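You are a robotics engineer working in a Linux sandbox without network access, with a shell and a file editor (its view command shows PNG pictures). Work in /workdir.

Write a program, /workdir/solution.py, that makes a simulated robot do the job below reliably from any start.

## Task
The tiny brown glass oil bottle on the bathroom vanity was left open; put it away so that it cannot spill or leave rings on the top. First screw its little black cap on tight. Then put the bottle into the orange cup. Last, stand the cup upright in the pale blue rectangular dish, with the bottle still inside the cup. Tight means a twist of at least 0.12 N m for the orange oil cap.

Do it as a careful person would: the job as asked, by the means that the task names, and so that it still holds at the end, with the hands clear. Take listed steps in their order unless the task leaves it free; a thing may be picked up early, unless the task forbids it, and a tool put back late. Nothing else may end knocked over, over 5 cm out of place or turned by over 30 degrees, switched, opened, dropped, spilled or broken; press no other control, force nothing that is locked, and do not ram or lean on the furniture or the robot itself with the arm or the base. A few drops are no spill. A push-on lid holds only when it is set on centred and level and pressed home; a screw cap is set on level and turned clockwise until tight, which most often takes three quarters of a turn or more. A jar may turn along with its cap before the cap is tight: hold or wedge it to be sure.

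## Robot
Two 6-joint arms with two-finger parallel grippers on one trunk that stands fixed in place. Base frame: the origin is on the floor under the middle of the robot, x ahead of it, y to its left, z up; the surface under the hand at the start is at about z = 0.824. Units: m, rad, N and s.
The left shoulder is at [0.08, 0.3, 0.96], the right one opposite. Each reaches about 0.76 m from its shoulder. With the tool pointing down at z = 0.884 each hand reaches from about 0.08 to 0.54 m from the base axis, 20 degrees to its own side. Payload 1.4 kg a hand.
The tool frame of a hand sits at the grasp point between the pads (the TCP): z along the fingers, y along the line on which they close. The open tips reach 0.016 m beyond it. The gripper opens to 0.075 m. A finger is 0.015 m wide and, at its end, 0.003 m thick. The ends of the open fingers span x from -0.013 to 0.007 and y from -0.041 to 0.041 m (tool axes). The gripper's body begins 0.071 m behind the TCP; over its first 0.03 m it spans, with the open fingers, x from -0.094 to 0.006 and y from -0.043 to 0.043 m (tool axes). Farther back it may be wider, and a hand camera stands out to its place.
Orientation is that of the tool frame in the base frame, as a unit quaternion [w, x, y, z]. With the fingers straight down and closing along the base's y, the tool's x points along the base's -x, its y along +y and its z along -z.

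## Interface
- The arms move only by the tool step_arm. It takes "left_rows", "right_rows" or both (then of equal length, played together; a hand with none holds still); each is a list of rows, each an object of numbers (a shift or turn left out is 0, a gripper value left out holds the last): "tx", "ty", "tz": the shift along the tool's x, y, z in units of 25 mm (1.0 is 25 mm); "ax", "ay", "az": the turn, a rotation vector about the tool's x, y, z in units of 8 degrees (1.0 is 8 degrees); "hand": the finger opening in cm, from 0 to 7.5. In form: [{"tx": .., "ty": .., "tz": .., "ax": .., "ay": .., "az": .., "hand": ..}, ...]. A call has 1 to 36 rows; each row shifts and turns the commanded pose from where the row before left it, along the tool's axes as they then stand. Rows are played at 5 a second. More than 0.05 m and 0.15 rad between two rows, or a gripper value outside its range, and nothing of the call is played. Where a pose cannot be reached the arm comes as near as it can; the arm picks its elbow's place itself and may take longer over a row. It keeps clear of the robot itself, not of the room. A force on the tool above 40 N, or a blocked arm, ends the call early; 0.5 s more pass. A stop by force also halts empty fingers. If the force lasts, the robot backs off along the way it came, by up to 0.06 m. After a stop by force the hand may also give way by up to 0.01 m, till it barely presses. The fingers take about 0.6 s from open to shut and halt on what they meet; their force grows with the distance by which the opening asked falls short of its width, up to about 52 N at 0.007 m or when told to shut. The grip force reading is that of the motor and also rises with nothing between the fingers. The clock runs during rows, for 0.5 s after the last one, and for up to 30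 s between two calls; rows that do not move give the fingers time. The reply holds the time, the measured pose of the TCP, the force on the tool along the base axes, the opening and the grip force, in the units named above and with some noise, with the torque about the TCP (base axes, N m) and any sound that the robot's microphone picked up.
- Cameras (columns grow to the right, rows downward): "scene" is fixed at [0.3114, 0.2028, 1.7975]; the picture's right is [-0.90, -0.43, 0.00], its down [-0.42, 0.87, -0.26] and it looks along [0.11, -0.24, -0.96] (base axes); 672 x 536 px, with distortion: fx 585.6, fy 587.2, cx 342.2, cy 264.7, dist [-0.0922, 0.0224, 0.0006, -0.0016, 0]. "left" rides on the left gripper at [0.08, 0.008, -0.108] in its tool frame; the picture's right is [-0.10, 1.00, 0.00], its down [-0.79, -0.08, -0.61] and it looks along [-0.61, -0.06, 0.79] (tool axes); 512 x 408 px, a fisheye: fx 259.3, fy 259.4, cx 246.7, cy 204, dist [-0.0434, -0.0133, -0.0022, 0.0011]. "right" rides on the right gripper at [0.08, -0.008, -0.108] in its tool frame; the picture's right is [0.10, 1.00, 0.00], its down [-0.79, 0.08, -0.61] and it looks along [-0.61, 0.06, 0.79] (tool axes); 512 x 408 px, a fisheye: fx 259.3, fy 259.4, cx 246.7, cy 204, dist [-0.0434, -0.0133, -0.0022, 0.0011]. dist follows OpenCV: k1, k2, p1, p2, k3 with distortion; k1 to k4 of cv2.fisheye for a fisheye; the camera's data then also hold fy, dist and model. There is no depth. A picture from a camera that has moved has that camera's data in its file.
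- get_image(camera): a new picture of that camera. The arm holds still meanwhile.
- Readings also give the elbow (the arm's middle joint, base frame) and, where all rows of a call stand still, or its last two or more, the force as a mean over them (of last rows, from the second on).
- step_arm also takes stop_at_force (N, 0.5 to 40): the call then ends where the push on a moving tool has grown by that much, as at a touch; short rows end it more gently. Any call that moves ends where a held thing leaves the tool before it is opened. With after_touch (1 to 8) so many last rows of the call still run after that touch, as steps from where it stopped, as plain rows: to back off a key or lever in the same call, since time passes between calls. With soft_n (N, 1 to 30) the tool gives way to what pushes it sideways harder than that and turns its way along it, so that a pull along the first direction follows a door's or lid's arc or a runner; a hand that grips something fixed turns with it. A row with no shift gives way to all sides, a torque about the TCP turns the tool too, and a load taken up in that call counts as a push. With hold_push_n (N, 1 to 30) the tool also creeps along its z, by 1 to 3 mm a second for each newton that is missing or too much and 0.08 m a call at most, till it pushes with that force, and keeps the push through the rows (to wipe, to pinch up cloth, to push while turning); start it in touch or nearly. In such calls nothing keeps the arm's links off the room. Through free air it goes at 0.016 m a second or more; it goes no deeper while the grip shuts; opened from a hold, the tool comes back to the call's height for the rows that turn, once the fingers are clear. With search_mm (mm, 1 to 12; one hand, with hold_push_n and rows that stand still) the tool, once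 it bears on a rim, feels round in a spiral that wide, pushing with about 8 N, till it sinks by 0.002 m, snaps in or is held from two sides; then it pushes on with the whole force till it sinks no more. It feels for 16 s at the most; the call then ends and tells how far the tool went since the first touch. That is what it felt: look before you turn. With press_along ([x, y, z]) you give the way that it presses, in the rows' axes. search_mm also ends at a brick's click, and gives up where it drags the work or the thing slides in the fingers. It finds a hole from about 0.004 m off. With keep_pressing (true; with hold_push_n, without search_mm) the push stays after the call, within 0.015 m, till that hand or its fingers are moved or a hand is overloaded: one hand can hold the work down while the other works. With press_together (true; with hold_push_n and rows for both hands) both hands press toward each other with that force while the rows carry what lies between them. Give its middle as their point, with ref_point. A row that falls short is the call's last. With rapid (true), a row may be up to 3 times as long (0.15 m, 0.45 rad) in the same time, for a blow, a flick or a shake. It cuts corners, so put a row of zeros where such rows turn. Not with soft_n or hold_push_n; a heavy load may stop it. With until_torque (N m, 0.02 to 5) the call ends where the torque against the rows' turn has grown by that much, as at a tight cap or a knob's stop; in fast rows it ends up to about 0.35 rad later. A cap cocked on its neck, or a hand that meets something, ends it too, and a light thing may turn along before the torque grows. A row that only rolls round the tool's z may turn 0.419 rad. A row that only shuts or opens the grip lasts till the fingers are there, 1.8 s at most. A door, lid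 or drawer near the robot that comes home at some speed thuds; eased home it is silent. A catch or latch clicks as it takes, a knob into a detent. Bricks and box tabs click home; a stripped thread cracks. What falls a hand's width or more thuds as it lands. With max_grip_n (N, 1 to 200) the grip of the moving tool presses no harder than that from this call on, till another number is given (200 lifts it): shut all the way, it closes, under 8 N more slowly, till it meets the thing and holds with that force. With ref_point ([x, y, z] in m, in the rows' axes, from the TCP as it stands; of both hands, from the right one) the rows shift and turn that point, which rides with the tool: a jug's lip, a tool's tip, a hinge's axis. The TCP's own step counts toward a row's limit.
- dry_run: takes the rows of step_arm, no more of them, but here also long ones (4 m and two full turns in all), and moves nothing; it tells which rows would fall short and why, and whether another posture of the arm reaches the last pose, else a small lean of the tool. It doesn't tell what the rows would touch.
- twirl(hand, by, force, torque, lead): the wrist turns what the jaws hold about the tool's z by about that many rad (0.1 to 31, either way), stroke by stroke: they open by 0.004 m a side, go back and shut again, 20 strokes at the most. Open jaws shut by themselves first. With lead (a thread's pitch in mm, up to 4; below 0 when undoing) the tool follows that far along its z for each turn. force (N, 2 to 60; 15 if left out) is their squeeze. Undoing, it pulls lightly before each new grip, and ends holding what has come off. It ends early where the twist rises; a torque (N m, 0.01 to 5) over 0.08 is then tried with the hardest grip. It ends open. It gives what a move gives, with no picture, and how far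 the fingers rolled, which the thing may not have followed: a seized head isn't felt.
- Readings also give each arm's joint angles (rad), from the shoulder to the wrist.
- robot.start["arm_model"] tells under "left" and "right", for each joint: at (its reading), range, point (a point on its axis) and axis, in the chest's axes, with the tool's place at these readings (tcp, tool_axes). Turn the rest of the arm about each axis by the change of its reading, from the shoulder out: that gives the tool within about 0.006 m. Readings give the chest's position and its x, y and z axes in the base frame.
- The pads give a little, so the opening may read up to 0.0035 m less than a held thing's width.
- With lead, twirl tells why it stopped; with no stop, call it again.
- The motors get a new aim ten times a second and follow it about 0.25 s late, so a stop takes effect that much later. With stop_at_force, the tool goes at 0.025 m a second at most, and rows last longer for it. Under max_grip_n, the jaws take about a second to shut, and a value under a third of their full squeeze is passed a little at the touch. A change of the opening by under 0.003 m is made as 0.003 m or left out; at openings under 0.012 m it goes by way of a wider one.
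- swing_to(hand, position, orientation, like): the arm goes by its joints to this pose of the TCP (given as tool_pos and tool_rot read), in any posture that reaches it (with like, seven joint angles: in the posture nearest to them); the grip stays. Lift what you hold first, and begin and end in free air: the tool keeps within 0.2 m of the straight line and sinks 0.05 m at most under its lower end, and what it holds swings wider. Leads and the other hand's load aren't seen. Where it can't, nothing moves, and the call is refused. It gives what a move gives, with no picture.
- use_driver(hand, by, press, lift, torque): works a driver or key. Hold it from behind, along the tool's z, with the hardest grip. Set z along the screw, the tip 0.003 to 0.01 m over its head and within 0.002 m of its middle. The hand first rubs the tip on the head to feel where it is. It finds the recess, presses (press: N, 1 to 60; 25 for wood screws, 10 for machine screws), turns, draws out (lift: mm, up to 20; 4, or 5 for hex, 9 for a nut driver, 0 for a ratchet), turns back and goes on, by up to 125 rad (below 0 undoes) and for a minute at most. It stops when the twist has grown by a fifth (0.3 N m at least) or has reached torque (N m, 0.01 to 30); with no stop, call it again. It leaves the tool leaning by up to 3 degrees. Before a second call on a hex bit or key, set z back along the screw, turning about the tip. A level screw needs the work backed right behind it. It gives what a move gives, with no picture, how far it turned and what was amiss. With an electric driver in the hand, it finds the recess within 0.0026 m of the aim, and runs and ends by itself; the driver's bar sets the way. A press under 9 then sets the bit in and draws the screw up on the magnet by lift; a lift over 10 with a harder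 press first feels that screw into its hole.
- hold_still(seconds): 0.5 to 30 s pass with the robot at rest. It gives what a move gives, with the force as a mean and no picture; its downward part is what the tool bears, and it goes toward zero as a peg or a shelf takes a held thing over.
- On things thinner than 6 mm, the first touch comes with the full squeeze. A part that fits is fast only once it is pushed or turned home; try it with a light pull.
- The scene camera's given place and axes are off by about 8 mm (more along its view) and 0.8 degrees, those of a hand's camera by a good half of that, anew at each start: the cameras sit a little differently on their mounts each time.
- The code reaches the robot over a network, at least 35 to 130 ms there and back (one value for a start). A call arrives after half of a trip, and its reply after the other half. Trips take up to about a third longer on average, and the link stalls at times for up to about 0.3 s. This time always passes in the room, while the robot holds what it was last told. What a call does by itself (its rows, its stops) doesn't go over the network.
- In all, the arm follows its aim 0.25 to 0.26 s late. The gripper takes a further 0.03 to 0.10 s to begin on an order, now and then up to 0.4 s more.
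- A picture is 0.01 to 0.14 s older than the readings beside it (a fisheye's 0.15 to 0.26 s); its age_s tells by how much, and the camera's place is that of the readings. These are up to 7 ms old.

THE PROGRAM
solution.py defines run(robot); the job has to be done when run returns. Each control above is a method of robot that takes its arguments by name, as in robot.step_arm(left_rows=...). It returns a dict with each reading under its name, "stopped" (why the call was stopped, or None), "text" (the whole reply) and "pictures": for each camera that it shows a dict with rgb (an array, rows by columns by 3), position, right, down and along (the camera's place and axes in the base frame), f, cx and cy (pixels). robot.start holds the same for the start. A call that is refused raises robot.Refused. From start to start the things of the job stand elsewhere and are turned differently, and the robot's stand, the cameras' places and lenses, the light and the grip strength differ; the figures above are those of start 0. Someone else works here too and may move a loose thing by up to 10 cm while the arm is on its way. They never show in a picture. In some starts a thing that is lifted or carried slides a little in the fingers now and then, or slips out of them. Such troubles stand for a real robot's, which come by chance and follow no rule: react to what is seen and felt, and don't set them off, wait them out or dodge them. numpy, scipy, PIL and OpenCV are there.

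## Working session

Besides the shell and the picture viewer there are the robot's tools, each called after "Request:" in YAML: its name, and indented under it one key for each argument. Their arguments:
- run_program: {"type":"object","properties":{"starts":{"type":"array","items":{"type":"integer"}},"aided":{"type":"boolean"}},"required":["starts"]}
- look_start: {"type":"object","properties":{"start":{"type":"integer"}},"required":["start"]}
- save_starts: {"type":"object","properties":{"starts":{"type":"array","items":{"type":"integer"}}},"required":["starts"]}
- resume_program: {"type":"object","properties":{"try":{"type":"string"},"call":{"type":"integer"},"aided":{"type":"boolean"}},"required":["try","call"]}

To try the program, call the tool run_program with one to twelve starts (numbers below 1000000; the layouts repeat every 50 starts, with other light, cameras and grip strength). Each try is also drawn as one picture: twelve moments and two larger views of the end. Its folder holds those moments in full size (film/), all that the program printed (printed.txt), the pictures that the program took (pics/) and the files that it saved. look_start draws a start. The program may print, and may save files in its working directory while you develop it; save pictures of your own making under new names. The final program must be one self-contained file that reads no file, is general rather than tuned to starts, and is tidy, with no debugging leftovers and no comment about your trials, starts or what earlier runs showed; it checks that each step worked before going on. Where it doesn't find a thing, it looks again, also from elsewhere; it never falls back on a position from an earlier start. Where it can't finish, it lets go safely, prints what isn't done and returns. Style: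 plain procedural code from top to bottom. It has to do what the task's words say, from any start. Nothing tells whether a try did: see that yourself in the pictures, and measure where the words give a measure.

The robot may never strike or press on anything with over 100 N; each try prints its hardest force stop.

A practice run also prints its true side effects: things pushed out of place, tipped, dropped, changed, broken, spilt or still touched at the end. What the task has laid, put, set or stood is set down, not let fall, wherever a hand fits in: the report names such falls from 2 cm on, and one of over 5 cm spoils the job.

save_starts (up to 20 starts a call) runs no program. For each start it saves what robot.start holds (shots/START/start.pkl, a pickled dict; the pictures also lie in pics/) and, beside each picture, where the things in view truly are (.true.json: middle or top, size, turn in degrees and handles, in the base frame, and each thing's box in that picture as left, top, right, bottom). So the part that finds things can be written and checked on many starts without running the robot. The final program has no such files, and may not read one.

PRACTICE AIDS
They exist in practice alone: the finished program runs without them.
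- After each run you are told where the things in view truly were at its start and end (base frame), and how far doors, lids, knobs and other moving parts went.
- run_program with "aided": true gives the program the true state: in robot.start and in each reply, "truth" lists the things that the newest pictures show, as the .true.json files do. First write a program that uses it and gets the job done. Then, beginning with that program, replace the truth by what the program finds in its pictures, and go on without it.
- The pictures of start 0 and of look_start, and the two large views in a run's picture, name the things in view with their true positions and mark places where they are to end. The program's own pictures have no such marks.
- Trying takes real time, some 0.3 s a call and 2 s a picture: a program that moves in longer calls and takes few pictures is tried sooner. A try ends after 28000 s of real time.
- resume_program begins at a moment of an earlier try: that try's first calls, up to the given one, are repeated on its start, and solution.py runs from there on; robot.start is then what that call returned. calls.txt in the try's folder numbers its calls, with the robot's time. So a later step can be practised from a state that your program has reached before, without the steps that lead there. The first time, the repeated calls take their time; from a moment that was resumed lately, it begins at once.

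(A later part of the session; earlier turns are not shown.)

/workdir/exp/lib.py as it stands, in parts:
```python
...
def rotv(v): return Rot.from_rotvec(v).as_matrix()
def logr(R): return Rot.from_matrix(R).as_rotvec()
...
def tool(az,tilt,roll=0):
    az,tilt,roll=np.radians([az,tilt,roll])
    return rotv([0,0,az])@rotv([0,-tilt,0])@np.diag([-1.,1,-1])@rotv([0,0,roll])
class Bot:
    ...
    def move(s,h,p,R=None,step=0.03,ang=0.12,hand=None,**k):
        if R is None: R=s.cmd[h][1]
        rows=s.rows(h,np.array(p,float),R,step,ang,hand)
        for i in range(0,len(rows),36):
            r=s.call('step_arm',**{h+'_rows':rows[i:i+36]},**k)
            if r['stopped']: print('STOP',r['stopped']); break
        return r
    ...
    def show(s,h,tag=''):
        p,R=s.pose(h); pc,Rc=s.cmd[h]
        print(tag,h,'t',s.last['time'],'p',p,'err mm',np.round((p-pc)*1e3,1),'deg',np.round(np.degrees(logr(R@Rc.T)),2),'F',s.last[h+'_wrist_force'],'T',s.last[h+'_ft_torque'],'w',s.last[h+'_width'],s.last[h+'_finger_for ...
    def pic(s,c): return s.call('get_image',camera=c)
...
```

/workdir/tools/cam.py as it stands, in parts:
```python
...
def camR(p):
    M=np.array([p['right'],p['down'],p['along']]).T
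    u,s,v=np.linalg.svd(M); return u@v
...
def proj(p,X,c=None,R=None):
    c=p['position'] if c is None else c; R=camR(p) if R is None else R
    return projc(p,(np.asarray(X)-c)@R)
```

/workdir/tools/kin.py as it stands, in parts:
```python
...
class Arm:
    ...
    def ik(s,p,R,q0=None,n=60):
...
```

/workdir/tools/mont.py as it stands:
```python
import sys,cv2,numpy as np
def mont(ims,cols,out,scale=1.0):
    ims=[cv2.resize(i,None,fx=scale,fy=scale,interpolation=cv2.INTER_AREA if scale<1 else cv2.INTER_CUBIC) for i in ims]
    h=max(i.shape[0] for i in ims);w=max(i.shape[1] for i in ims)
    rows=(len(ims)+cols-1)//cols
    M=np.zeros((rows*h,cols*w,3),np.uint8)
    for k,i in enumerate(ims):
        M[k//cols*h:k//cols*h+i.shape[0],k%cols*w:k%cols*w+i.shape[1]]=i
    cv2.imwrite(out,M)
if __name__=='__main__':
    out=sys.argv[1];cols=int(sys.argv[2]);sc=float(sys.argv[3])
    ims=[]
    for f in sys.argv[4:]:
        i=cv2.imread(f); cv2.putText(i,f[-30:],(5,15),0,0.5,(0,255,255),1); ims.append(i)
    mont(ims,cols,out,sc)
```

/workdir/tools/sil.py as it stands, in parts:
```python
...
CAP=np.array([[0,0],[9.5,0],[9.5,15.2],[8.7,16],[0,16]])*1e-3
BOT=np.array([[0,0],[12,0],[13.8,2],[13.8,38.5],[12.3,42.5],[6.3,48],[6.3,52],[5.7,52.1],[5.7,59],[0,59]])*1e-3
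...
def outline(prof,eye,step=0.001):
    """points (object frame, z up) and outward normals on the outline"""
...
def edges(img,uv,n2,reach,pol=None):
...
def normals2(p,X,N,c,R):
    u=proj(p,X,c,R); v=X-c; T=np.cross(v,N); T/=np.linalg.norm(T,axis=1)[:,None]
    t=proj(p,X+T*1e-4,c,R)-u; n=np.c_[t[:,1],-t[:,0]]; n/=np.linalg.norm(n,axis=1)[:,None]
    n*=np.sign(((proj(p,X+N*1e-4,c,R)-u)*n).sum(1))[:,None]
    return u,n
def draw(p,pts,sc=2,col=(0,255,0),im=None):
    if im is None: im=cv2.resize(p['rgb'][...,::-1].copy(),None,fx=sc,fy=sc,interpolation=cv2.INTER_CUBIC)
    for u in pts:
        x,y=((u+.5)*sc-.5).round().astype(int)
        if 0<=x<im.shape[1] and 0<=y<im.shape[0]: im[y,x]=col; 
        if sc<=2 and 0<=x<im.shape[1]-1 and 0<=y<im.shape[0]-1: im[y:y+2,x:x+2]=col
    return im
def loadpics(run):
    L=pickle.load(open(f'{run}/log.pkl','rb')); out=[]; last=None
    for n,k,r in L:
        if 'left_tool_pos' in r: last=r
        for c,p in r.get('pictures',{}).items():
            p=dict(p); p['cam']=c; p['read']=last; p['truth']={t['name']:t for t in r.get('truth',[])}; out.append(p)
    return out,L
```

View /workdir/view/a.png

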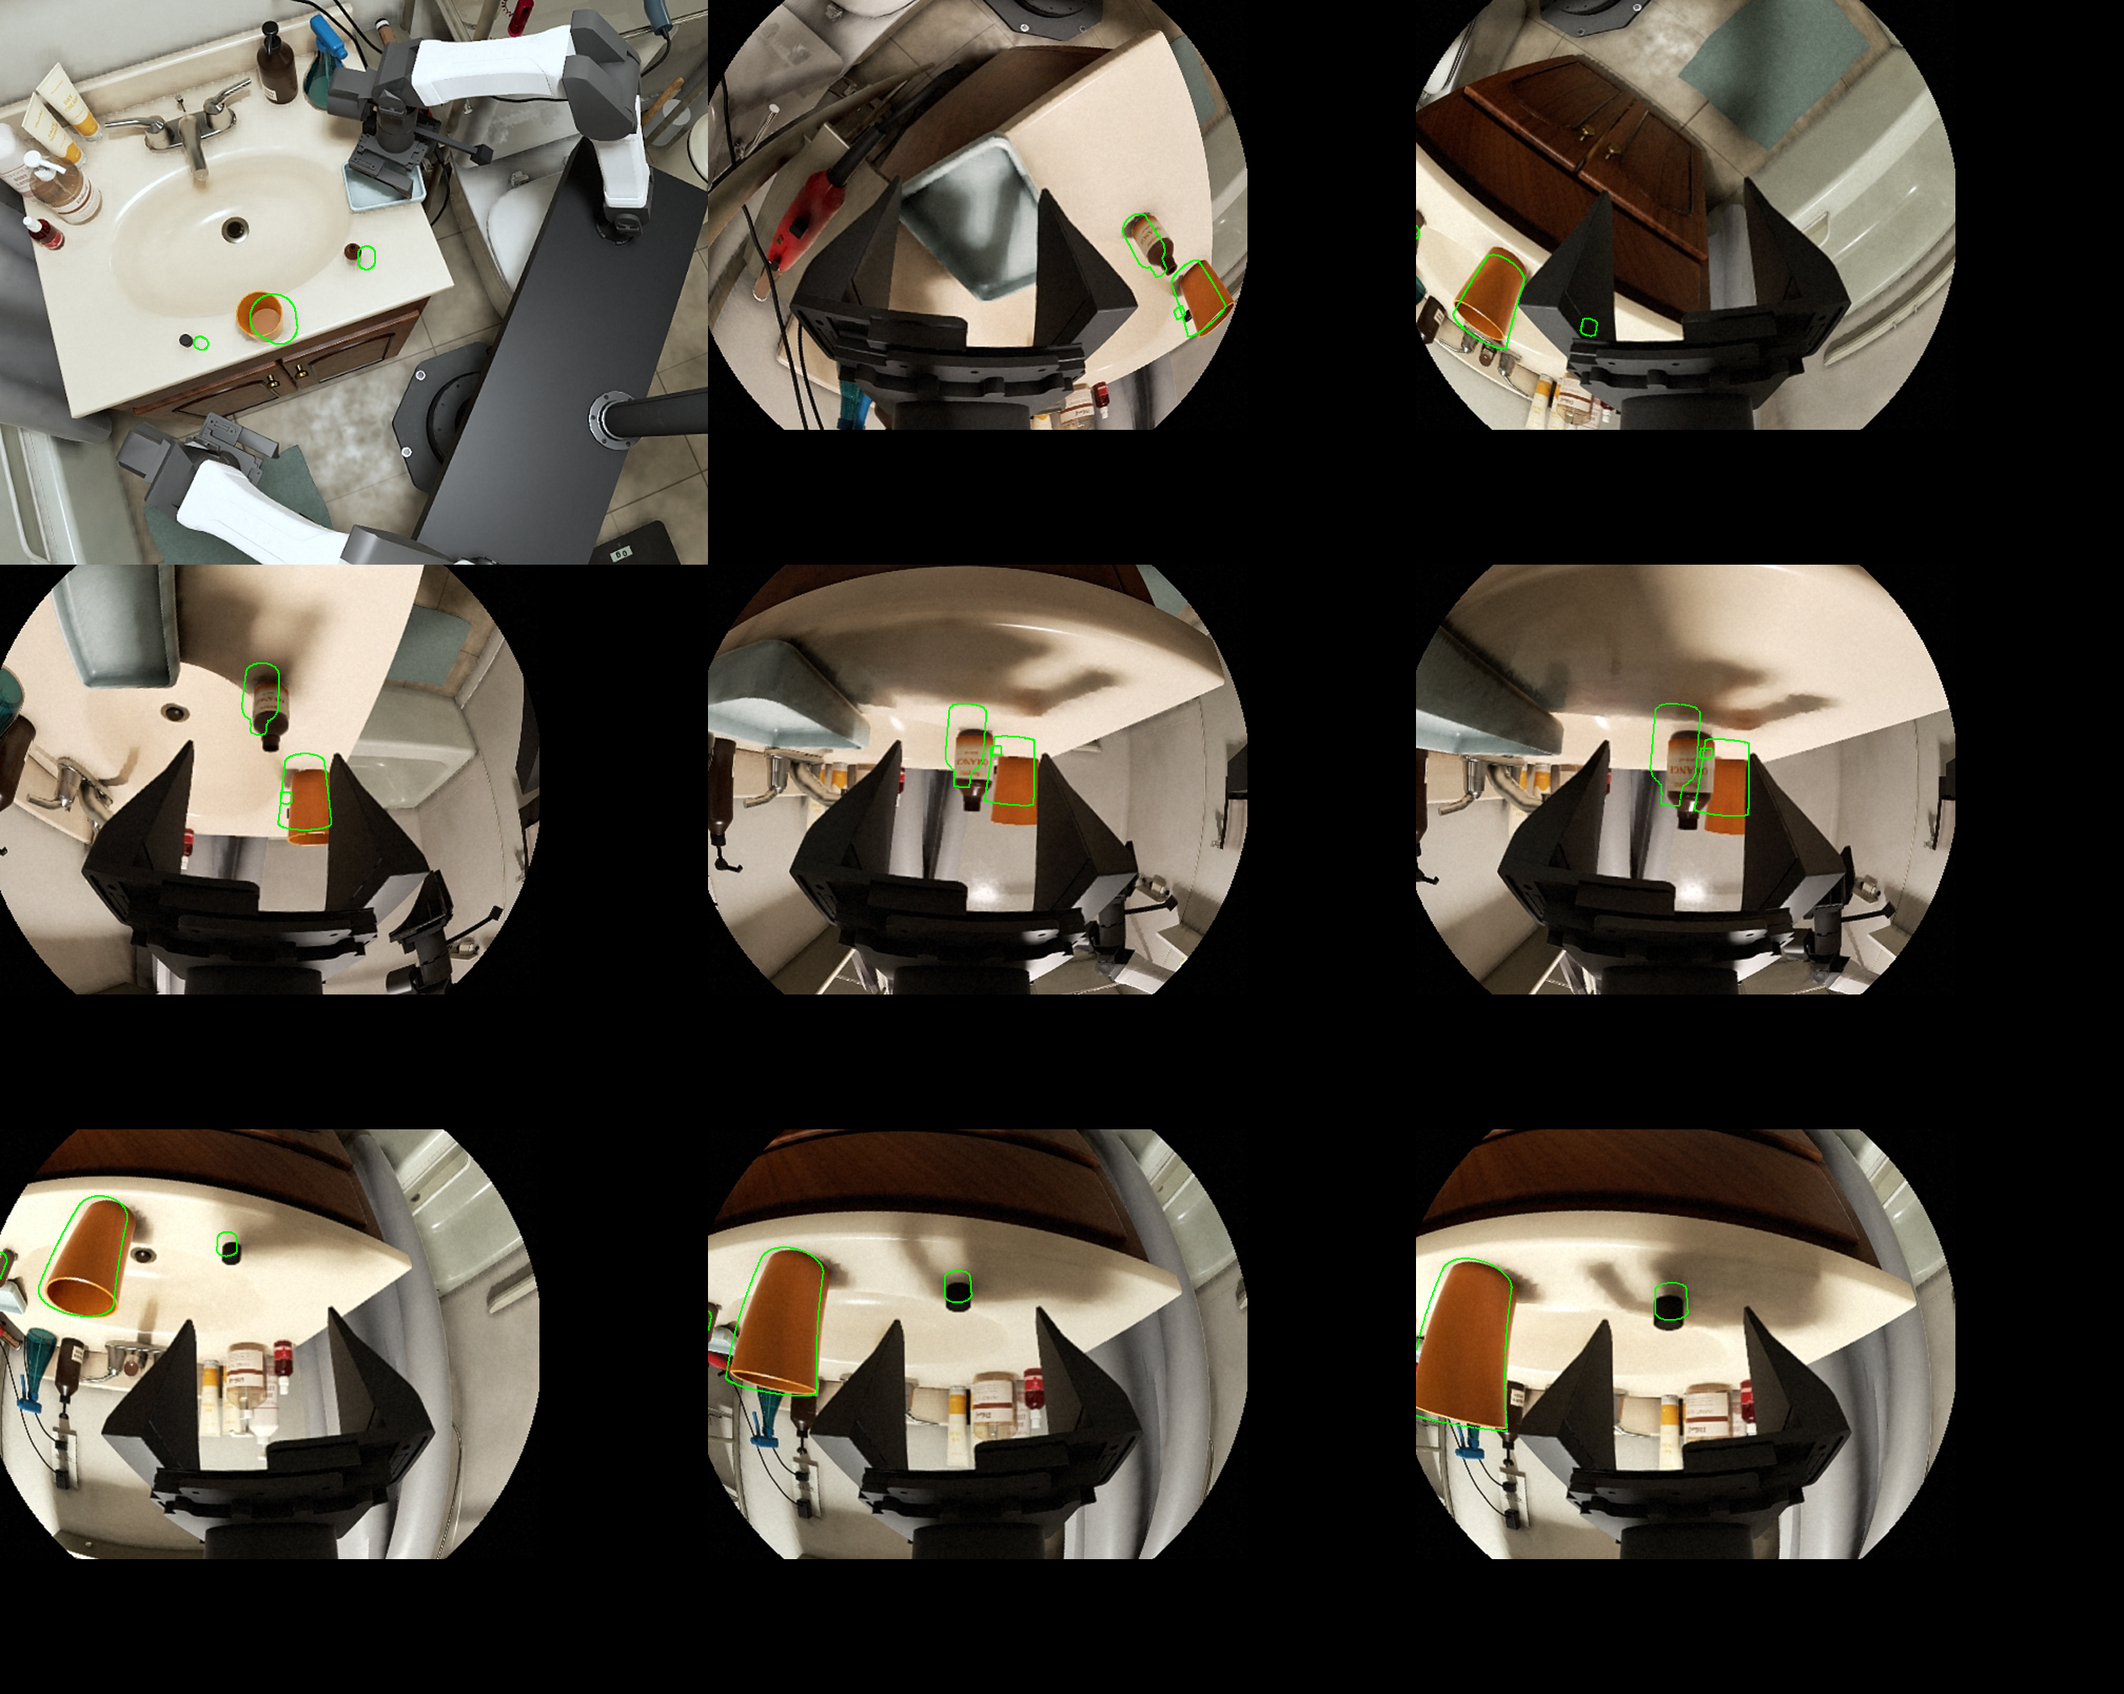

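```bash
cd /workdir && sed -n '/^class Arm/,/^def tool/p' tools/kin.py | head -n -1 >> exp/lib.py && cat > exp/e2.py <<'E'
def main(b):
    rng=np.random.default_rng(1)
    T=b.truth
    cup=np.array(T['orange cup']['centre']); bot=np.array(T['orange oil bottle']['centre'])
    park={'left':([0.3,0.33,1.0],tool(0,10)),'right':([0.28,-0.27,1.0],tool(10,10))}
    for h in park:
        b.move(h,b.cmd[h][0]+[0,0,0.08]); b.move(h,*park[h])
    b.pic('scene')
    for h,sy in [('left',.3),('right',-.3)]:
        A=Arm(b.r.start,h); n=0
        while n<26:
            p=np.array([rng.uniform(.36,.58),rng.uniform(-.02,.25) if h=='left' else rng.uniform(-.15,.06),rng.uniform(.95,1.02)])
            az=np.degrees(np.arctan2(p[1]-sy,p[0]-.06))+rng.uniform(-45,45)
            R=tool(az,rng.uniform(0,75),rng.uniform(-50,50)*(n%2))
            q,e=A.ik(p,R)
            if e>1e-4 or (q<A.rng[:,0]+.1).any() or (q>A.rng[:,1]-.1).any() or q[2]<0.6: continue
            c=p+R@[.08,0,-.108]; al=R@[-.61,0,.79]
            if c[2]<0.96: continue
            ang=[np.degrees(np.arccos((x-c)@al/np.linalg.norm(x-c))) for x in(cup,bot)]
            up=[((x-c)@R@[.79,0,.61])/np.linalg.norm(x-c) for x in(cup,bot)]
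            if max(ang)>48 or min(up)<0.0 or max(up)>.55: continue
            p0,R0=b.cmd[h]; w=logr(R0.T@R)
            if min((p0+(p-p0)*t+R0@rotv(w*t)@[.08,0,-.108])[2] for t in np.linspace(0,1,9))<0.955: continue
            b.move(h,p,R); b.show(h); b.pic(h); n+=1
        b.move(h,*park[h])
    b.move('right',[0.36,-0.14,1.08],tool(60,70)); 
    b.move('left',[0.36,0.05,1.06],tool(0,20)); b.show('left'); b.pic('right'); b.pic('scene')
    b.move('left',[0.36,0.03,1.06],tool(0,20),hand=0.028); b.show('left'); b.pic('right'); b.pic('left')
    b.move('left',[0.36,0.06,1.06],tool(0,0,-90)); b.show('left'); b.pic('right')
    b.move('left',[0.36,0.08,1.06],tool(0,0,80)); b.show('left'); b.pic('right')
E
cat exp/lib.py exp/e2.py > solution.py
```

```text
(no output)
```

Request:
run_program:
  starts: [12]
  aided: true

```text
start 12: the program ran to its end; ended at 133 s after 122 calls; force stops 0; side effects: none; picture: runs/004_start12/film.png
truly, at the start (base frame, m): orange oil bottle middle [0.388, -0.002, 0.858], turned 43.0 degrees; orange cup middle [0.503, 0.081, 0.872], turned -47.0 degrees; soap dish middle [0.45, -0.136, 0.839], turned 46.0 degrees; curling iron middle [0.508, -0.355, 0.843], turned -45.0 degrees; hair dryer cord middle [0.432, -0.401, 0.927]; coil hair tie middle [0.401, -0.394, 0.974], turned 35.0 degrees; curling iron clamp middle [0.542, -0.389, 0.861], turned to -0.0 degrees (shut 0.0, open 20.0); curling iron cord middle [0.525, -0.306, 0.719]; water spray trigger middle [0.607, -0.275, 0.96], turned to -0.0 degrees (shut 0.0, open 22.0); fuchsia lipstick middle [0.378, -0.449, 0.995], turned -45.0 degrees; glass ring dish middle [0.453, -0.445, 0.985], turned -45.0 degrees; water spray bottle middle [0.636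, -0.291, 0.917], turned -120.0 degrees; fuchsia lipstick cap middle [0.378, -0.449, 1.02], turned -45.0 degrees; orange oil cap middle [0.643, 0.205, 0.837], turned -45.0 degrees; coil hair tie middle [0.393, -0.495, 0.974], turned -5.0 degrees; toilet flush lever middle [0.439, -0.482, 0.728], turned to -0.0 degrees (shut 0.0, open 32.0)
truly, at the end (base frame, m): orange oil bottle middle [0.388, -0.002, 0.858], turned 43.0 degrees; orange cup middle [0.503, 0.081, 0.872], turned -47.0 degrees; soap dish middle [0.45, -0.136, 0.839], turned 46.0 degrees; coil hair tie middle [0.401, -0.394, 0.974], turned 35.0 degrees; curling iron switch middle [0.465, -0.312, 0.866], slid to 0.0 (shut 0.0, open 0.012); water spray trigger middle [0.607, -0.275, 0.96], turned to -0.0 degrees (shut 0.0, open 22.0); hair dryer cord middle [0.432, -0.401, 0.927]; glass ring dish middle [0.453, -0.445, 0.985], turned -45.0 degrees; curling iron middle [0.508, -0.355, 0.843], turned -45.0 degrees; coil hair tie middle [0.393, -0.495, 0.974], turned -5.0 degrees; water spray bottle middle [0.636, -0.291, 0.917], turned -120.0 degrees; curling iron clamp middle [0.542, -0.389, 0.861], turned to -0.0 degrees (shut 0.0, open 20.0); beard wash pump middle [0.713, -0.253, 0.997], slid to -0.0 (shut 0.0, open 0.014); orange oil cap middle [0.643, 0.205, 0.837], turned -45.0 degrees; coil hair tie middle [0.503, -0.503, 0.974], turned -45.0 degrees; curling iron plug middle [0.737, -0.32, 1.07], turned -135.0 degrees
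truly, parts that move: curling iron clamp turns from 0 (shut) to 20 (open) degrees: -0 at the start, -0 to -0 on the way, -0 at the end; water spray trigger turns from 0 (shut) to 22 (open) degrees: -0 at the start, -0 to -0 on the way, -0 at the end; toilet flush lever turns from 0 (shut) to 32 (open) degrees: -0 at the start, -0 to -0 on the way, -0 at the end; beard wash pump slides from 0 (shut) to 14 (open) mm: -0 at the start, -0 to -0 on the way, -0 at the end; curling iron switch slides from 0 (shut) to 12 (open) mm: 0 at the start, 0 to 0 on the way, 0 at the end; black claw clip jaw turns from 0 (shut) to 45 (open) degrees: -0 at the start, -0 to -0 on the way, -0 at the end; cold sink handle turns from 0 (shut) to 70 (open) degrees: 0 at the start, 0 to 0 on the way, 0 at the end; sink stopper slides from 0 (shut) to 6 (open) mm: 0 at the start, 0 to 0 on the way, 0 at the end
0.129   0.9762] err mm [-1.  -0.5  1.2] deg [0.37 0.02 0.33] F [-5.6, -2.5, -2.5] T [0.05, -0.05, 0.09] w 0.0749 0.1 q [0.405, 0.436, 0.0, 1.295, 1.323, 1.599, 0.782]
 right t 104.7 p [ 0.4077 -0.0542  0.9778] err mm [-2.6 -2.8  3.6] deg [ 0.38  0.27 -0.42] F [-5.6, -4.5, -4.0] T [0.05, 0.09, 0.0] w 0.0749 0.0 q [0.625, 0.513, 0.0, 1.175, 1.199, 1.742, 0.595]
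 right t 106.1 p [ 0.3773 -0.0724  0.9773] err mm [-0.4 -0.3 -1. ] deg [-0.19  0.37 -0.15] F [5.2, 3.0, 2.3] T [-0.1, 0.08, -0.07] w 0.0749 0.2 q [0.571, 0.192, 0.0, 1.651, 0.846, 1.541, 0.347]
 right t 107.8 p [ 0.3826 -0.1359  0.971 ] err mm [-0.3  1.4 -0.9] deg [0.25 0.25 0.79] F [4.4, 3.8, 2.8] T [-0.05, 0.09, 0.07] w 0.0749 0.0 q [0.546, 0.106, 0.0, 1.77, 0.866, 1.892, 0.646]
 right t 109.8 p [0.3947 0.0162 0.9689] err mm [ 2.4 -2.2  3.4] deg [ 0.2  -0.52 -0.59] F [-8.2, -6.9, -3.9] T [0.07, -0.11, -0.07] w 0.0749 0.0 q [0.716, 0.609, 0.0, 1.072, 1.138, 1.573, 0.457]
 right t 112.3 p [ 0.3646 -0.1286  0.9871] err mm [0.5 0.5 0.4] deg [-0.06  0.35 -0.21] F [3.8, 3.0, 2.4] T [-0.02, 0.08, -0.1] w 0.0749 0.1 q [0.431, -0.405, 0.0, 2.473, -0.002, 1.372, -0.101]
 right t 115.5 p [ 0.4506 -0.0518  1.008 ] err mm [-0.  -1.6  3.1] deg [ 0.51  0.02 -0.54] F [-8.3, -5.3, -5.5] T [0.09, -0.01, -0.1] w 0.0749 0.1 q [0.579, 0.604, 0.0, 0.92, 1.365, 1.356, -1.318]
 right t 118.3 p [ 0.4068 -0.0432  0.9704] err mm [ 0.8 -0.3 -2. ] deg [-0.32  0.61  0.41] F [5.0, 2.0, 0.0] T [-0.03, 0.03, 0.1] w 0.0749 0.1 q [0.588, 0.133, 0.0, 1.854, 0.422, 1.398, -0.185]
 right t 121.3 p [ 0.3848 -0.1445  0.9931] err mm [-1.6  0.5  1. ] deg [ 0.33 -0.41  0.76] F [-8.7, -2.6, -4.7] T [0.06, -0.05, 0.0] w 0.0749 0.2 q [0.405, 0.445, 0.0, 1.215, 1.419, 1.611, 0.515]
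 left t 128.9 p [0.3588 0.0512 1.0601] err mm [-1.2  1.2  0.1] deg [-0.38  0.3   0.17] F [0.5, -0.6, 0.2] T [-0.07, 0.05, 0.04] w 0.0749 0.0 q [0.717, 0.415, 0.0, 0.983, 1.477, 1.791, 0.691]
 left t 130.6 p [0.3593 0.0305 1.0601] err mm [-0.7  0.5  0.1] deg [-0.34 -0.04 -0.06] F [-2.5, 4.4, -3.1] T [-0.06, 0.02, -0.04] w 0.0284 0.0 q [0.759, 0.49, 0.0, 0.871, 1.518, 1.805, 0.726]
 left t 131.7 p [0.3587 0.0312 1.0606] err mm [ -1.3 -28.8   0.6] deg [ 14.91 -15.63 -86.4 ] F [-2.9, 3.1, -2.7] T [0.0, -0.03, -0.02] w 0.0284 0.1 q [0.754, 0.492, 0.0, 0.864, 1.532, 1.803, 0.771]
 left t 133.0 p [0.3597 0.034  1.0571] err mm [ -0.3 -46.   -2.9] deg [-12.07 -17.24  69.49] F [-4.3, 5.7, -4.1] T [-0.1, 0.01, 0.02] w 0.0284 0.0 q [0.766, 0.513, 0.0, 0.845, 1.532, 1.808, 0.565]
```

```bash
cd /workdir; cat > /tmp/t.py <<'E'
import sys; sys.path.insert(0,'tools')
from sil import *
from mont import mont
ps,L=loadpics('runs/004_start12')
g=lambda x:(255*(x/255.)**0.55).astype(np.uint8)[::-1,::-1,::-1].copy()
mont([g(ps[i]['rgb']) for i in (-6,-4)],2,'view/a.png',1.6)
print([r['text'][:300] for n,k,r in L[-4:] if n=='step_arm'])
E
python /tmp/t.py
```

```text
['time: 131.7\nleft_tool_pos: [0.3587, 0.0312, 1.0606]\nleft_tool_rot: [0.17, -0.023, 0.985, -0.004]\nleft_wrist_force: [-2.9, 3.1, -2.7]\nleft_ft_torque: [0.0, -0.03, -0.02]\nleft_width: 0.0284\nleft_finger_force: 0.1\nleft_joint angles: [0.754, 0.492, 0.0, 0.864, 1.532, 1.803, 0.771]\nleft_elbow: [0.165, 0.', 'time: 133.0\nleft_tool_pos: [0.3597, 0.034, 1.0571]\nleft_tool_rot: [0.171, 0.084, 0.982, 0.015]\nleft_wrist_force: [-4.3, 5.7, -4.1]\nleft_ft_torque: [-0.1, 0.01, 0.02]\nleft_width: 0.0284\nleft_finger_force: 0.0\nleft_joint angles: [0.766, 0.513, 0.0, 0.845, 1.532, 1.808, 0.565]\nleft_elbow: [0.1681, 0.19']
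```

View /workdir/view/a.png

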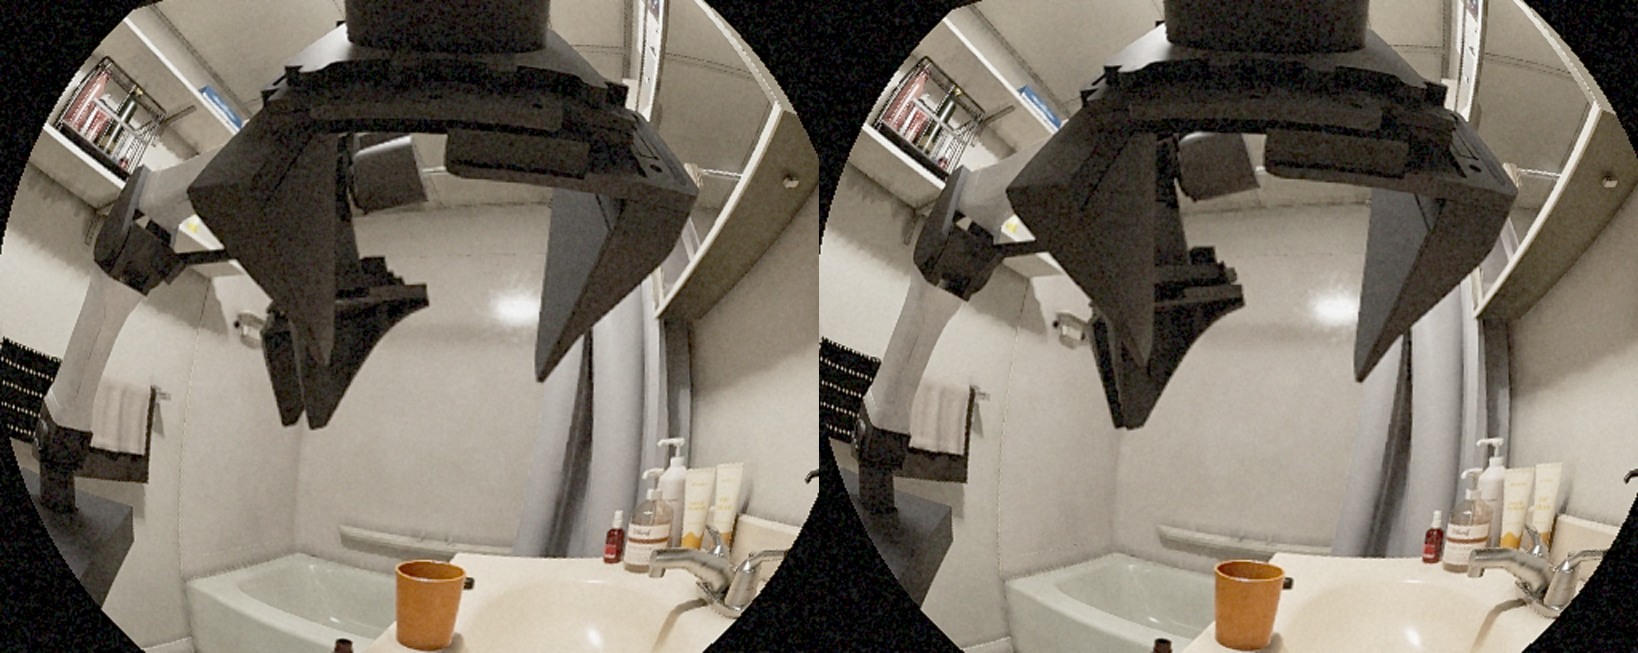

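```bash
cd /workdir && cat > tools/pnp.py <<'E'
from sil import *
from scipy.ndimage import gaussian_filter
def feats(p):
    f=p['rgb'].astype(np.float32)
    return f
def gripmask(p):
    # crude: dark neutral region connected to the bottom centre
    f=cv2.GaussianBlur(p['rgb'].astype(np.float32),(0,0),1)
    m=((f.max(2)<75)&(f[...,0]<1.45*f[...,2]+6)).astype(np.uint8); m[:150]=0
    m=cv2.morphologyEx(m,cv2.MORPH_OPEN,np.ones((3,3),np.uint8))
    n,l=cv2.connectedComponents(m); k=np.bincount(l[350:400,200:300].ravel(),minlength=2)[1:].argmax()+1
    m=(l==k).astype(np.uint8); m[f.max(2)<6]=1
    return cv2.dilate(m,np.ones((7,7),np.uint8))
def dishrim(c,yaw,eye,L=.065,W=.045,r=.012,z=.02):
    pts=[];nn=[]
    for a in np.linspace(0,2*np.pi,4,endpoint=False):
        R=rotv([0,0,a+yaw]); l,w=(L,W) if int(round(a/np.pi*2))%2==0 else (W,L)
        for s in np.arange(-w+r,w-r,.004): pts.append(c+R@[l,s,z]); nn.append(R@[1,0,0])
    pts=np.array(pts);nn=np.array(nn); ok=((pts-eye)*nn).sum(1)>0
    return pts[ok],nn[ok]
def model(T,c,profs):
    out=[]
    for n,pr in profs.items():
        b=np.array(T[n]['centre']); b[2]=0.829
        X,N=outline(pr,c-b,0.0015); out.append((n,X+b,N))
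    d=T['soap dish']; b=np.array(d['centre']); b[2]=.829
    out.append(('dish',)+dishrim(b,np.radians(d['yaw']),c))
    return out
def pnp(p,T,profs,x0=None):
    f=feats(p); g=gripmask(p) if p['cam']!='scene' else np.zeros(f.shape[:2],np.uint8)
    R0=camR(p); c0=p['position']; H,W=g.shape
    lf=np.log(f+12); orange=np.clip((lf[...,0]-lf[...,2]-.75)*3,0,1)*(lf[...,0]-lf[...,1]>.3)*(f[...,0]>70)
    dark=np.clip((110-f.max(2))/60,0,1)
    maps={'orange cup':gaussian_filter(orange,1.5),'orange oil cap':gaussian_filter(dark,1.5),'orange oil bottle':gaussian_filter(dark,1.5)}
    x=np.zeros(6)
    if x0 is None:
        best=(-1e9,); M=model(T,c0,profs)
        sh=np.stack(np.meshgrid(np.arange(-36,37,2),np.arange(-36,37,2)),-1).reshape(-1,2)
        tg=[]
        tot=0
        for n,X,N in M[:3]:
            if 'bottle' in n: k=X[:,2]>.829+.037; X=X[k];N=N[k]
            u,n2=normals2(p,X,N,c0,R0)
            a=u[None]+sh[:,None]-2*n2; b_=a+4*n2
            s=lambda q:map_coordinates(maps[n],[q[...,1],q[...,0]],order=0)
            sc=(s(a)-s(b_)).mean(1).reshape(37,37); tg.append((u.mean(0),X.mean(0),sc))
        from scipy.ndimage import maximum_filter
        tot=sum(maximum_filter(t[2],7)*w for t,w in zip(tg,[1,1,1]))+tg[2][2]; k=tot.argmax(); A=[];B=[]
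        for u,X,sc in tg:
            s2=sc.ravel()-(np.abs(sh-sh[k]).max(1)>10)*9; j=s2.argmax()
            if s2[j]>.2: A.append(X);B.append(u+sh[j])
        from scipy.optimize import least_squares
        A=np.array(A);B=np.array(B)
        x=least_squares(lambda x:np.r_[(proj(p,A,c0+x[:3],rotv(x[3:])@R0)-B).ravel(),x[:3]/.008,x[3:]/.05],x).x
    else: x=x0.copy()
    for reach in [5,4,3,2,2,2]:
        c=c0+x[:3]; R=rotv(x[3:])@R0; M=model(T,c,profs)
        X=np.vstack([m[1] for m in M]); N=np.vstack([m[2] for m in M]); idx=np.concatenate([[i]*len(m[1]) for i,m in enumerate(M)]).astype(int)
        u,n2=normals2(p,X,N,c,R)
        ok=(u[:,0]>3)&(u[:,0]<W-4)&(u[:,1]>3)&(u[:,1]<H-4); ok[ok]&=g[u[ok,1].astype(int),u[ok,0].astype(int)]==0
        X,N,u,n2,idx=X[ok],N[ok],u[ok],n2[ok],idx[ok]
        d,st=edges(f,u,n2,reach)
        J=np.stack([((proj(p,X,c+e[:3],rotv(e[3:])@R)-u)*n2).sum(1)/1e-5 for e in np.eye(6)*1e-5],1)
        dens=np.minimum(1,0.0015*260/np.linalg.norm(X-c,axis=1)/2)
        w0=np.clip(st/30,0,1)**2*dens; dx=np.zeros(6); Pr=np.diag(1/np.array([.02]*3+[.1]*3)**2)
        for it in range(8):
            r=d-J@dx; w=w0/(1+(r/(reach*.25))**2)**2/0.5**2
            Hh=J.T@(J*w[:,None])+Pr; dx=np.linalg.solve(Hh,J.T@(w*d)-Pr@x)
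        x[:3]+=dx[:3]; x[3:]=Rot.from_matrix(rotv(dx[3:])@rotv(x[3:])).as_rotvec()
    return x,np.linalg.inv(Hh),dict(u=u+n2*(J@dx)[:,None],r=r,w=w,idx=idx,X=X,N=N,n2=n2,J=J)
E
cat > /tmp/t.py <<'E'
import sys; sys.path.insert(0,'tools')
from pnp import *
from mont import mont
ps,L=loadpics('runs/004_start12')
T=ps[0]['truth']; ims=[]
profs={'orange oil cap':CAP,'orange oil bottle':BOT,'orange cup':np.array([[0,0],[25.5,0],[33,85],[0,85]])*1e-3}
res=[]
for i,p in enumerate(ps[4:56]):
    x,C,o=pnp(p,T,profs); t=np.array(p['read'][p['cam']+'_tool_pos'])
    e=(p['position']+x[:3]+rotv(x[3:])@(t-p['position'])-t)*1e3
    print(i,p['cam'][0],'tcp',e.round(1),'rot',np.degrees(x[3:]).round(1),'sd',np.degrees(np.sqrt(np.diag(C)[3:])).round(1),'in',(abs(o['r'])<.7).mean().round(2))
    ims.append(draw(p,o['u'],1)); res.append((x,C,o))
pickle.dump(res,open('/tmp/res.pkl','wb'))
mont(ims[::5][:9],3,'view/a.png')
E
python /tmp/t.py
```

```text
0 l tcp [ 10.5  -2.7 -12.5] rot [-0.2 -0.1  3.7] sd [0.1 0.1 0.1] in 0.57
1 l tcp [ -3.6 -16.8 -10.1] rot [-1.   2.5  2.1] sd [0.1 0.1 0.1] in 0.73
2 l tcp [  8.7  -9.5 -11.8] rot [-0.3 -0.1  3.6] sd [0.1 0.1 0.1] in 0.65
3 l tcp [16.6 -6.3 -5.2] rot [2.6 3.7 2.3] sd [0.2 0.2 0.1] in 0.58
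4 l tcp [15.5 -5.  -9.8] rot [-0.8  1.   2.1] sd [0.2 0.1 0.1] in 0.72
5 l tcp [  1.5  -2.3 -16.2] rot [-1.1 -1.   2.6] sd [0.1 0.2 0.1] in 0.66
6 l tcp [ 11.3  -3.  -13.3] rot [-0.7 -0.5  3.2] sd [0.1 0.1 0.1] in 0.64
7 l tcp [15.1  6.3 -8.6] rot [-1.3  2.   0.9] sd [0.1 0.1 0.1] in 0.6
8 l tcp [ 5.9  1.5 -5.5] rot [-1.2 -0.1  2.8] sd [0.1 0.2 0.1] in 0.55
9 l tcp [ 10.3  -7.6 -10.2] rot [-1.1  0.3  3.4] sd [0.1 0.1 0.1] in 0.6
10 l tcp [ 12.8 -13.4  -7.9] rot [2.1 2.5 2.7] sd [0.3 0.2 0.1] in 0.66
11 l tcp [14.5 -7.8 -9.2] rot [-0.5  1.9  3.1] sd [0.1 0.1 0.1] in 0.66
12 l tcp [12.7 -6.2 -9. ] rot [-1.3  0.3  2.8] sd [0.1 0.1 0.1] in 0.63
13 l tcp [ 10.4  -5.3 -11.1] rot [-1.2 -0.3  3.7] sd [0.1 0.1 0.1] in 0.59
14 l tcp [  7.7  -5.  -13.4] rot [-0.6 -0.4  3.2] sd [0.1 0.2 0.1] in 0.47
15 l tcp [  8.6 -11.7 -10.8] rot [2.1 2.4 2.9] sd [0.2 0.2 0.1] in 0.67
16 l tcp [11.9 -1.3 -6.5] rot [-1.4  1.7  2.2] sd [0.1 0.1 0.1] in 0.57
17 l tcp [  4.9 -16.7 -21.5] rot [ 0.2 -2.7  6.6] sd [0.1 0.1 0.2] in 0.7
18 l tcp [ 14.6  -4.2 -10.9] rot [-1.   0.5  3. ] sd [0.1 0.1 0.1] in 0.61
19 l tcp [ 10.  -10.3  -8. ] rot [-1.2  0.9  3.4] sd [0.1 0.1 0.1] in 0.65
20 l tcp [11.2 -9.  -7.2] rot [-1.5  0.7  2.9] sd [0.1 0.1 0.1] in 0.63
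21 l tcp [14.2 -9.4 -5.3] rot [-1.1  2.4 -0. ] sd [0.2 0.2 0.1] in 0.76
22 l tcp [  7.   -6.8 -10.8] rot [-0.7  0.3  3. ] sd [0.1 0.1 0.1] in 0.61
23 l tcp [11.  -9.6 -8.8] rot [-1.5  0.8  2.7] sd [0.1 0.1 0.1] in 0.6
24 l tcp [ 14.8  -3.3 -13. ] rot [-0.2 -0.1  3.8] sd [0.1 0.1 0.1] in 0.63
25 l tcp [  5.3 -19.7  -6. ] rot [1.  3.1 2.2] sd [0.3 0.2 0.1] in 0.73
26 r tcp [-4.5  2.7 -0.1] rot [-3.3 -1.  -0.7] sd [0.1 0.2 0.1] in 0.63
27 r tcp [-5.8  6.6  3.6] rot [-4.1 -0.  -0.6] sd [0.2 0.2 0.1] in 0.7
28 r tcp [ 2.5  2.3 -4.9] rot [-0.8 -0.6 -0.1] sd [0.2 0.2 0.1] in 0.63
29 r tcp [-2.6  2.6 -3.4] rot [-1.8 -1.7 -1. ] sd [0.2 0.1 0.1] in 0.59
30 r tcp [ 0.6  3.5 -0.7] rot [-1.3  0.7 -0.1] sd [0.1 0.2 0.1] in 0.64
31 r tcp [-6.   3.4  0.4] rot [-4.5 -1.2 -0.5] sd [0.2 0.1 0.1] in 0.53
32 r tcp [-1.   0.2 -3.5] rot [-1.5 -1.3 -0.3] sd [0.2 0.1 0.1] in 0.6
33 r tcp [-3.3  4.5  0.7] rot [-3.3  0.5 -0.1] sd [0.1 0.1 0.1] in 0.59
34 r tcp [ 1.7  1.4 -1.1] rot [-0.9  0.5 -0.3] sd [0.2 0.2 0.1] in 0.62
35 r tcp [-1.4  3.6 -4.2] rot [-0.6  0.5 -1. ] sd [0.1 0.1 0.1] in 0.63
36 r tcp [-2.4  8.  -8.8] rot [-1.2 -0.2 -1.4] sd [0.2 0.1 0. ] in 0.68
37 r tcp [-2.8 -0.3 -1.3] rot [-4.4 -2.2  0.1] sd [0.1 0.1 0.1] in 0.6
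38 r tcp [-1.2  2.  -6.3] rot [-0.8  0.5 -0.6] sd [0.1 0.1 0.1] in 0.56
39 r tcp [-0.5  4.   2.1] rot [-2.5 -2.2 -0.2] sd [0.1 0.2 0.1] in 0.57
40 r tcp [ 1.   5.2 -4.3] rot [-0.8 -0.4 -0.6] sd [0.2 0.1 0.1] in 0.7
41 r tcp [-0.3  0.6 -5.1] rot [-1.5  1.1 -0.6] sd [0.1 0.1 0.1] in 0.59
42 r tcp [-2.6  3.8 -4.5] rot [-0.7  1.1 -0.8] sd [0.3 0.2 0.1] in 0.63
43 r tcp [ 0.3  6.8 -2.6] rot [-2.8 -2.4  0.2] sd [0.1 0.1 0.1] in 0.6
44 r tcp [-1.8  4.5  1.6] rot [-3.1 -1.7 -0.6] sd [0.1 0.1 0. ] in 0.58
45 r tcp [ 0.1  1.8 -2.9] rot [-1.1 -0.5  0.1] sd [0.2 0.2 0.1] in 0.64
46 r tcp [ 2.6  4.6 -4.6] rot [-0.6 -0.5 -0. ] sd [0.2 0.1 0.1] in 0.62
47 r tcp [0.7 3.4 0.2] rot [-3.1 -1.2 -0.8] sd [0.1 0.1 0. ] in 0.55
48 r tcp [ 1.4 10.  -6.1] rot [-1.  -0.2 -1.5] sd [0.1 0.1 0.1] in 0.65
49 r tcp [-1.6 -0.5  1.7] rot [-2.5  0.5 -0.6] sd [0.1 0.1 0.1] in 0.68
50 r tcp [ 0.1  4.8 -6.3] rot [-1.3 -0.6 -1.4] sd [0.1 0.1 0.1] in 0.61
51 r tcp [-2.2  8.5 -0.9] rot [-2.9 -1.8  0.5] sd [0.1 0.2 0.1] in 0.64
```

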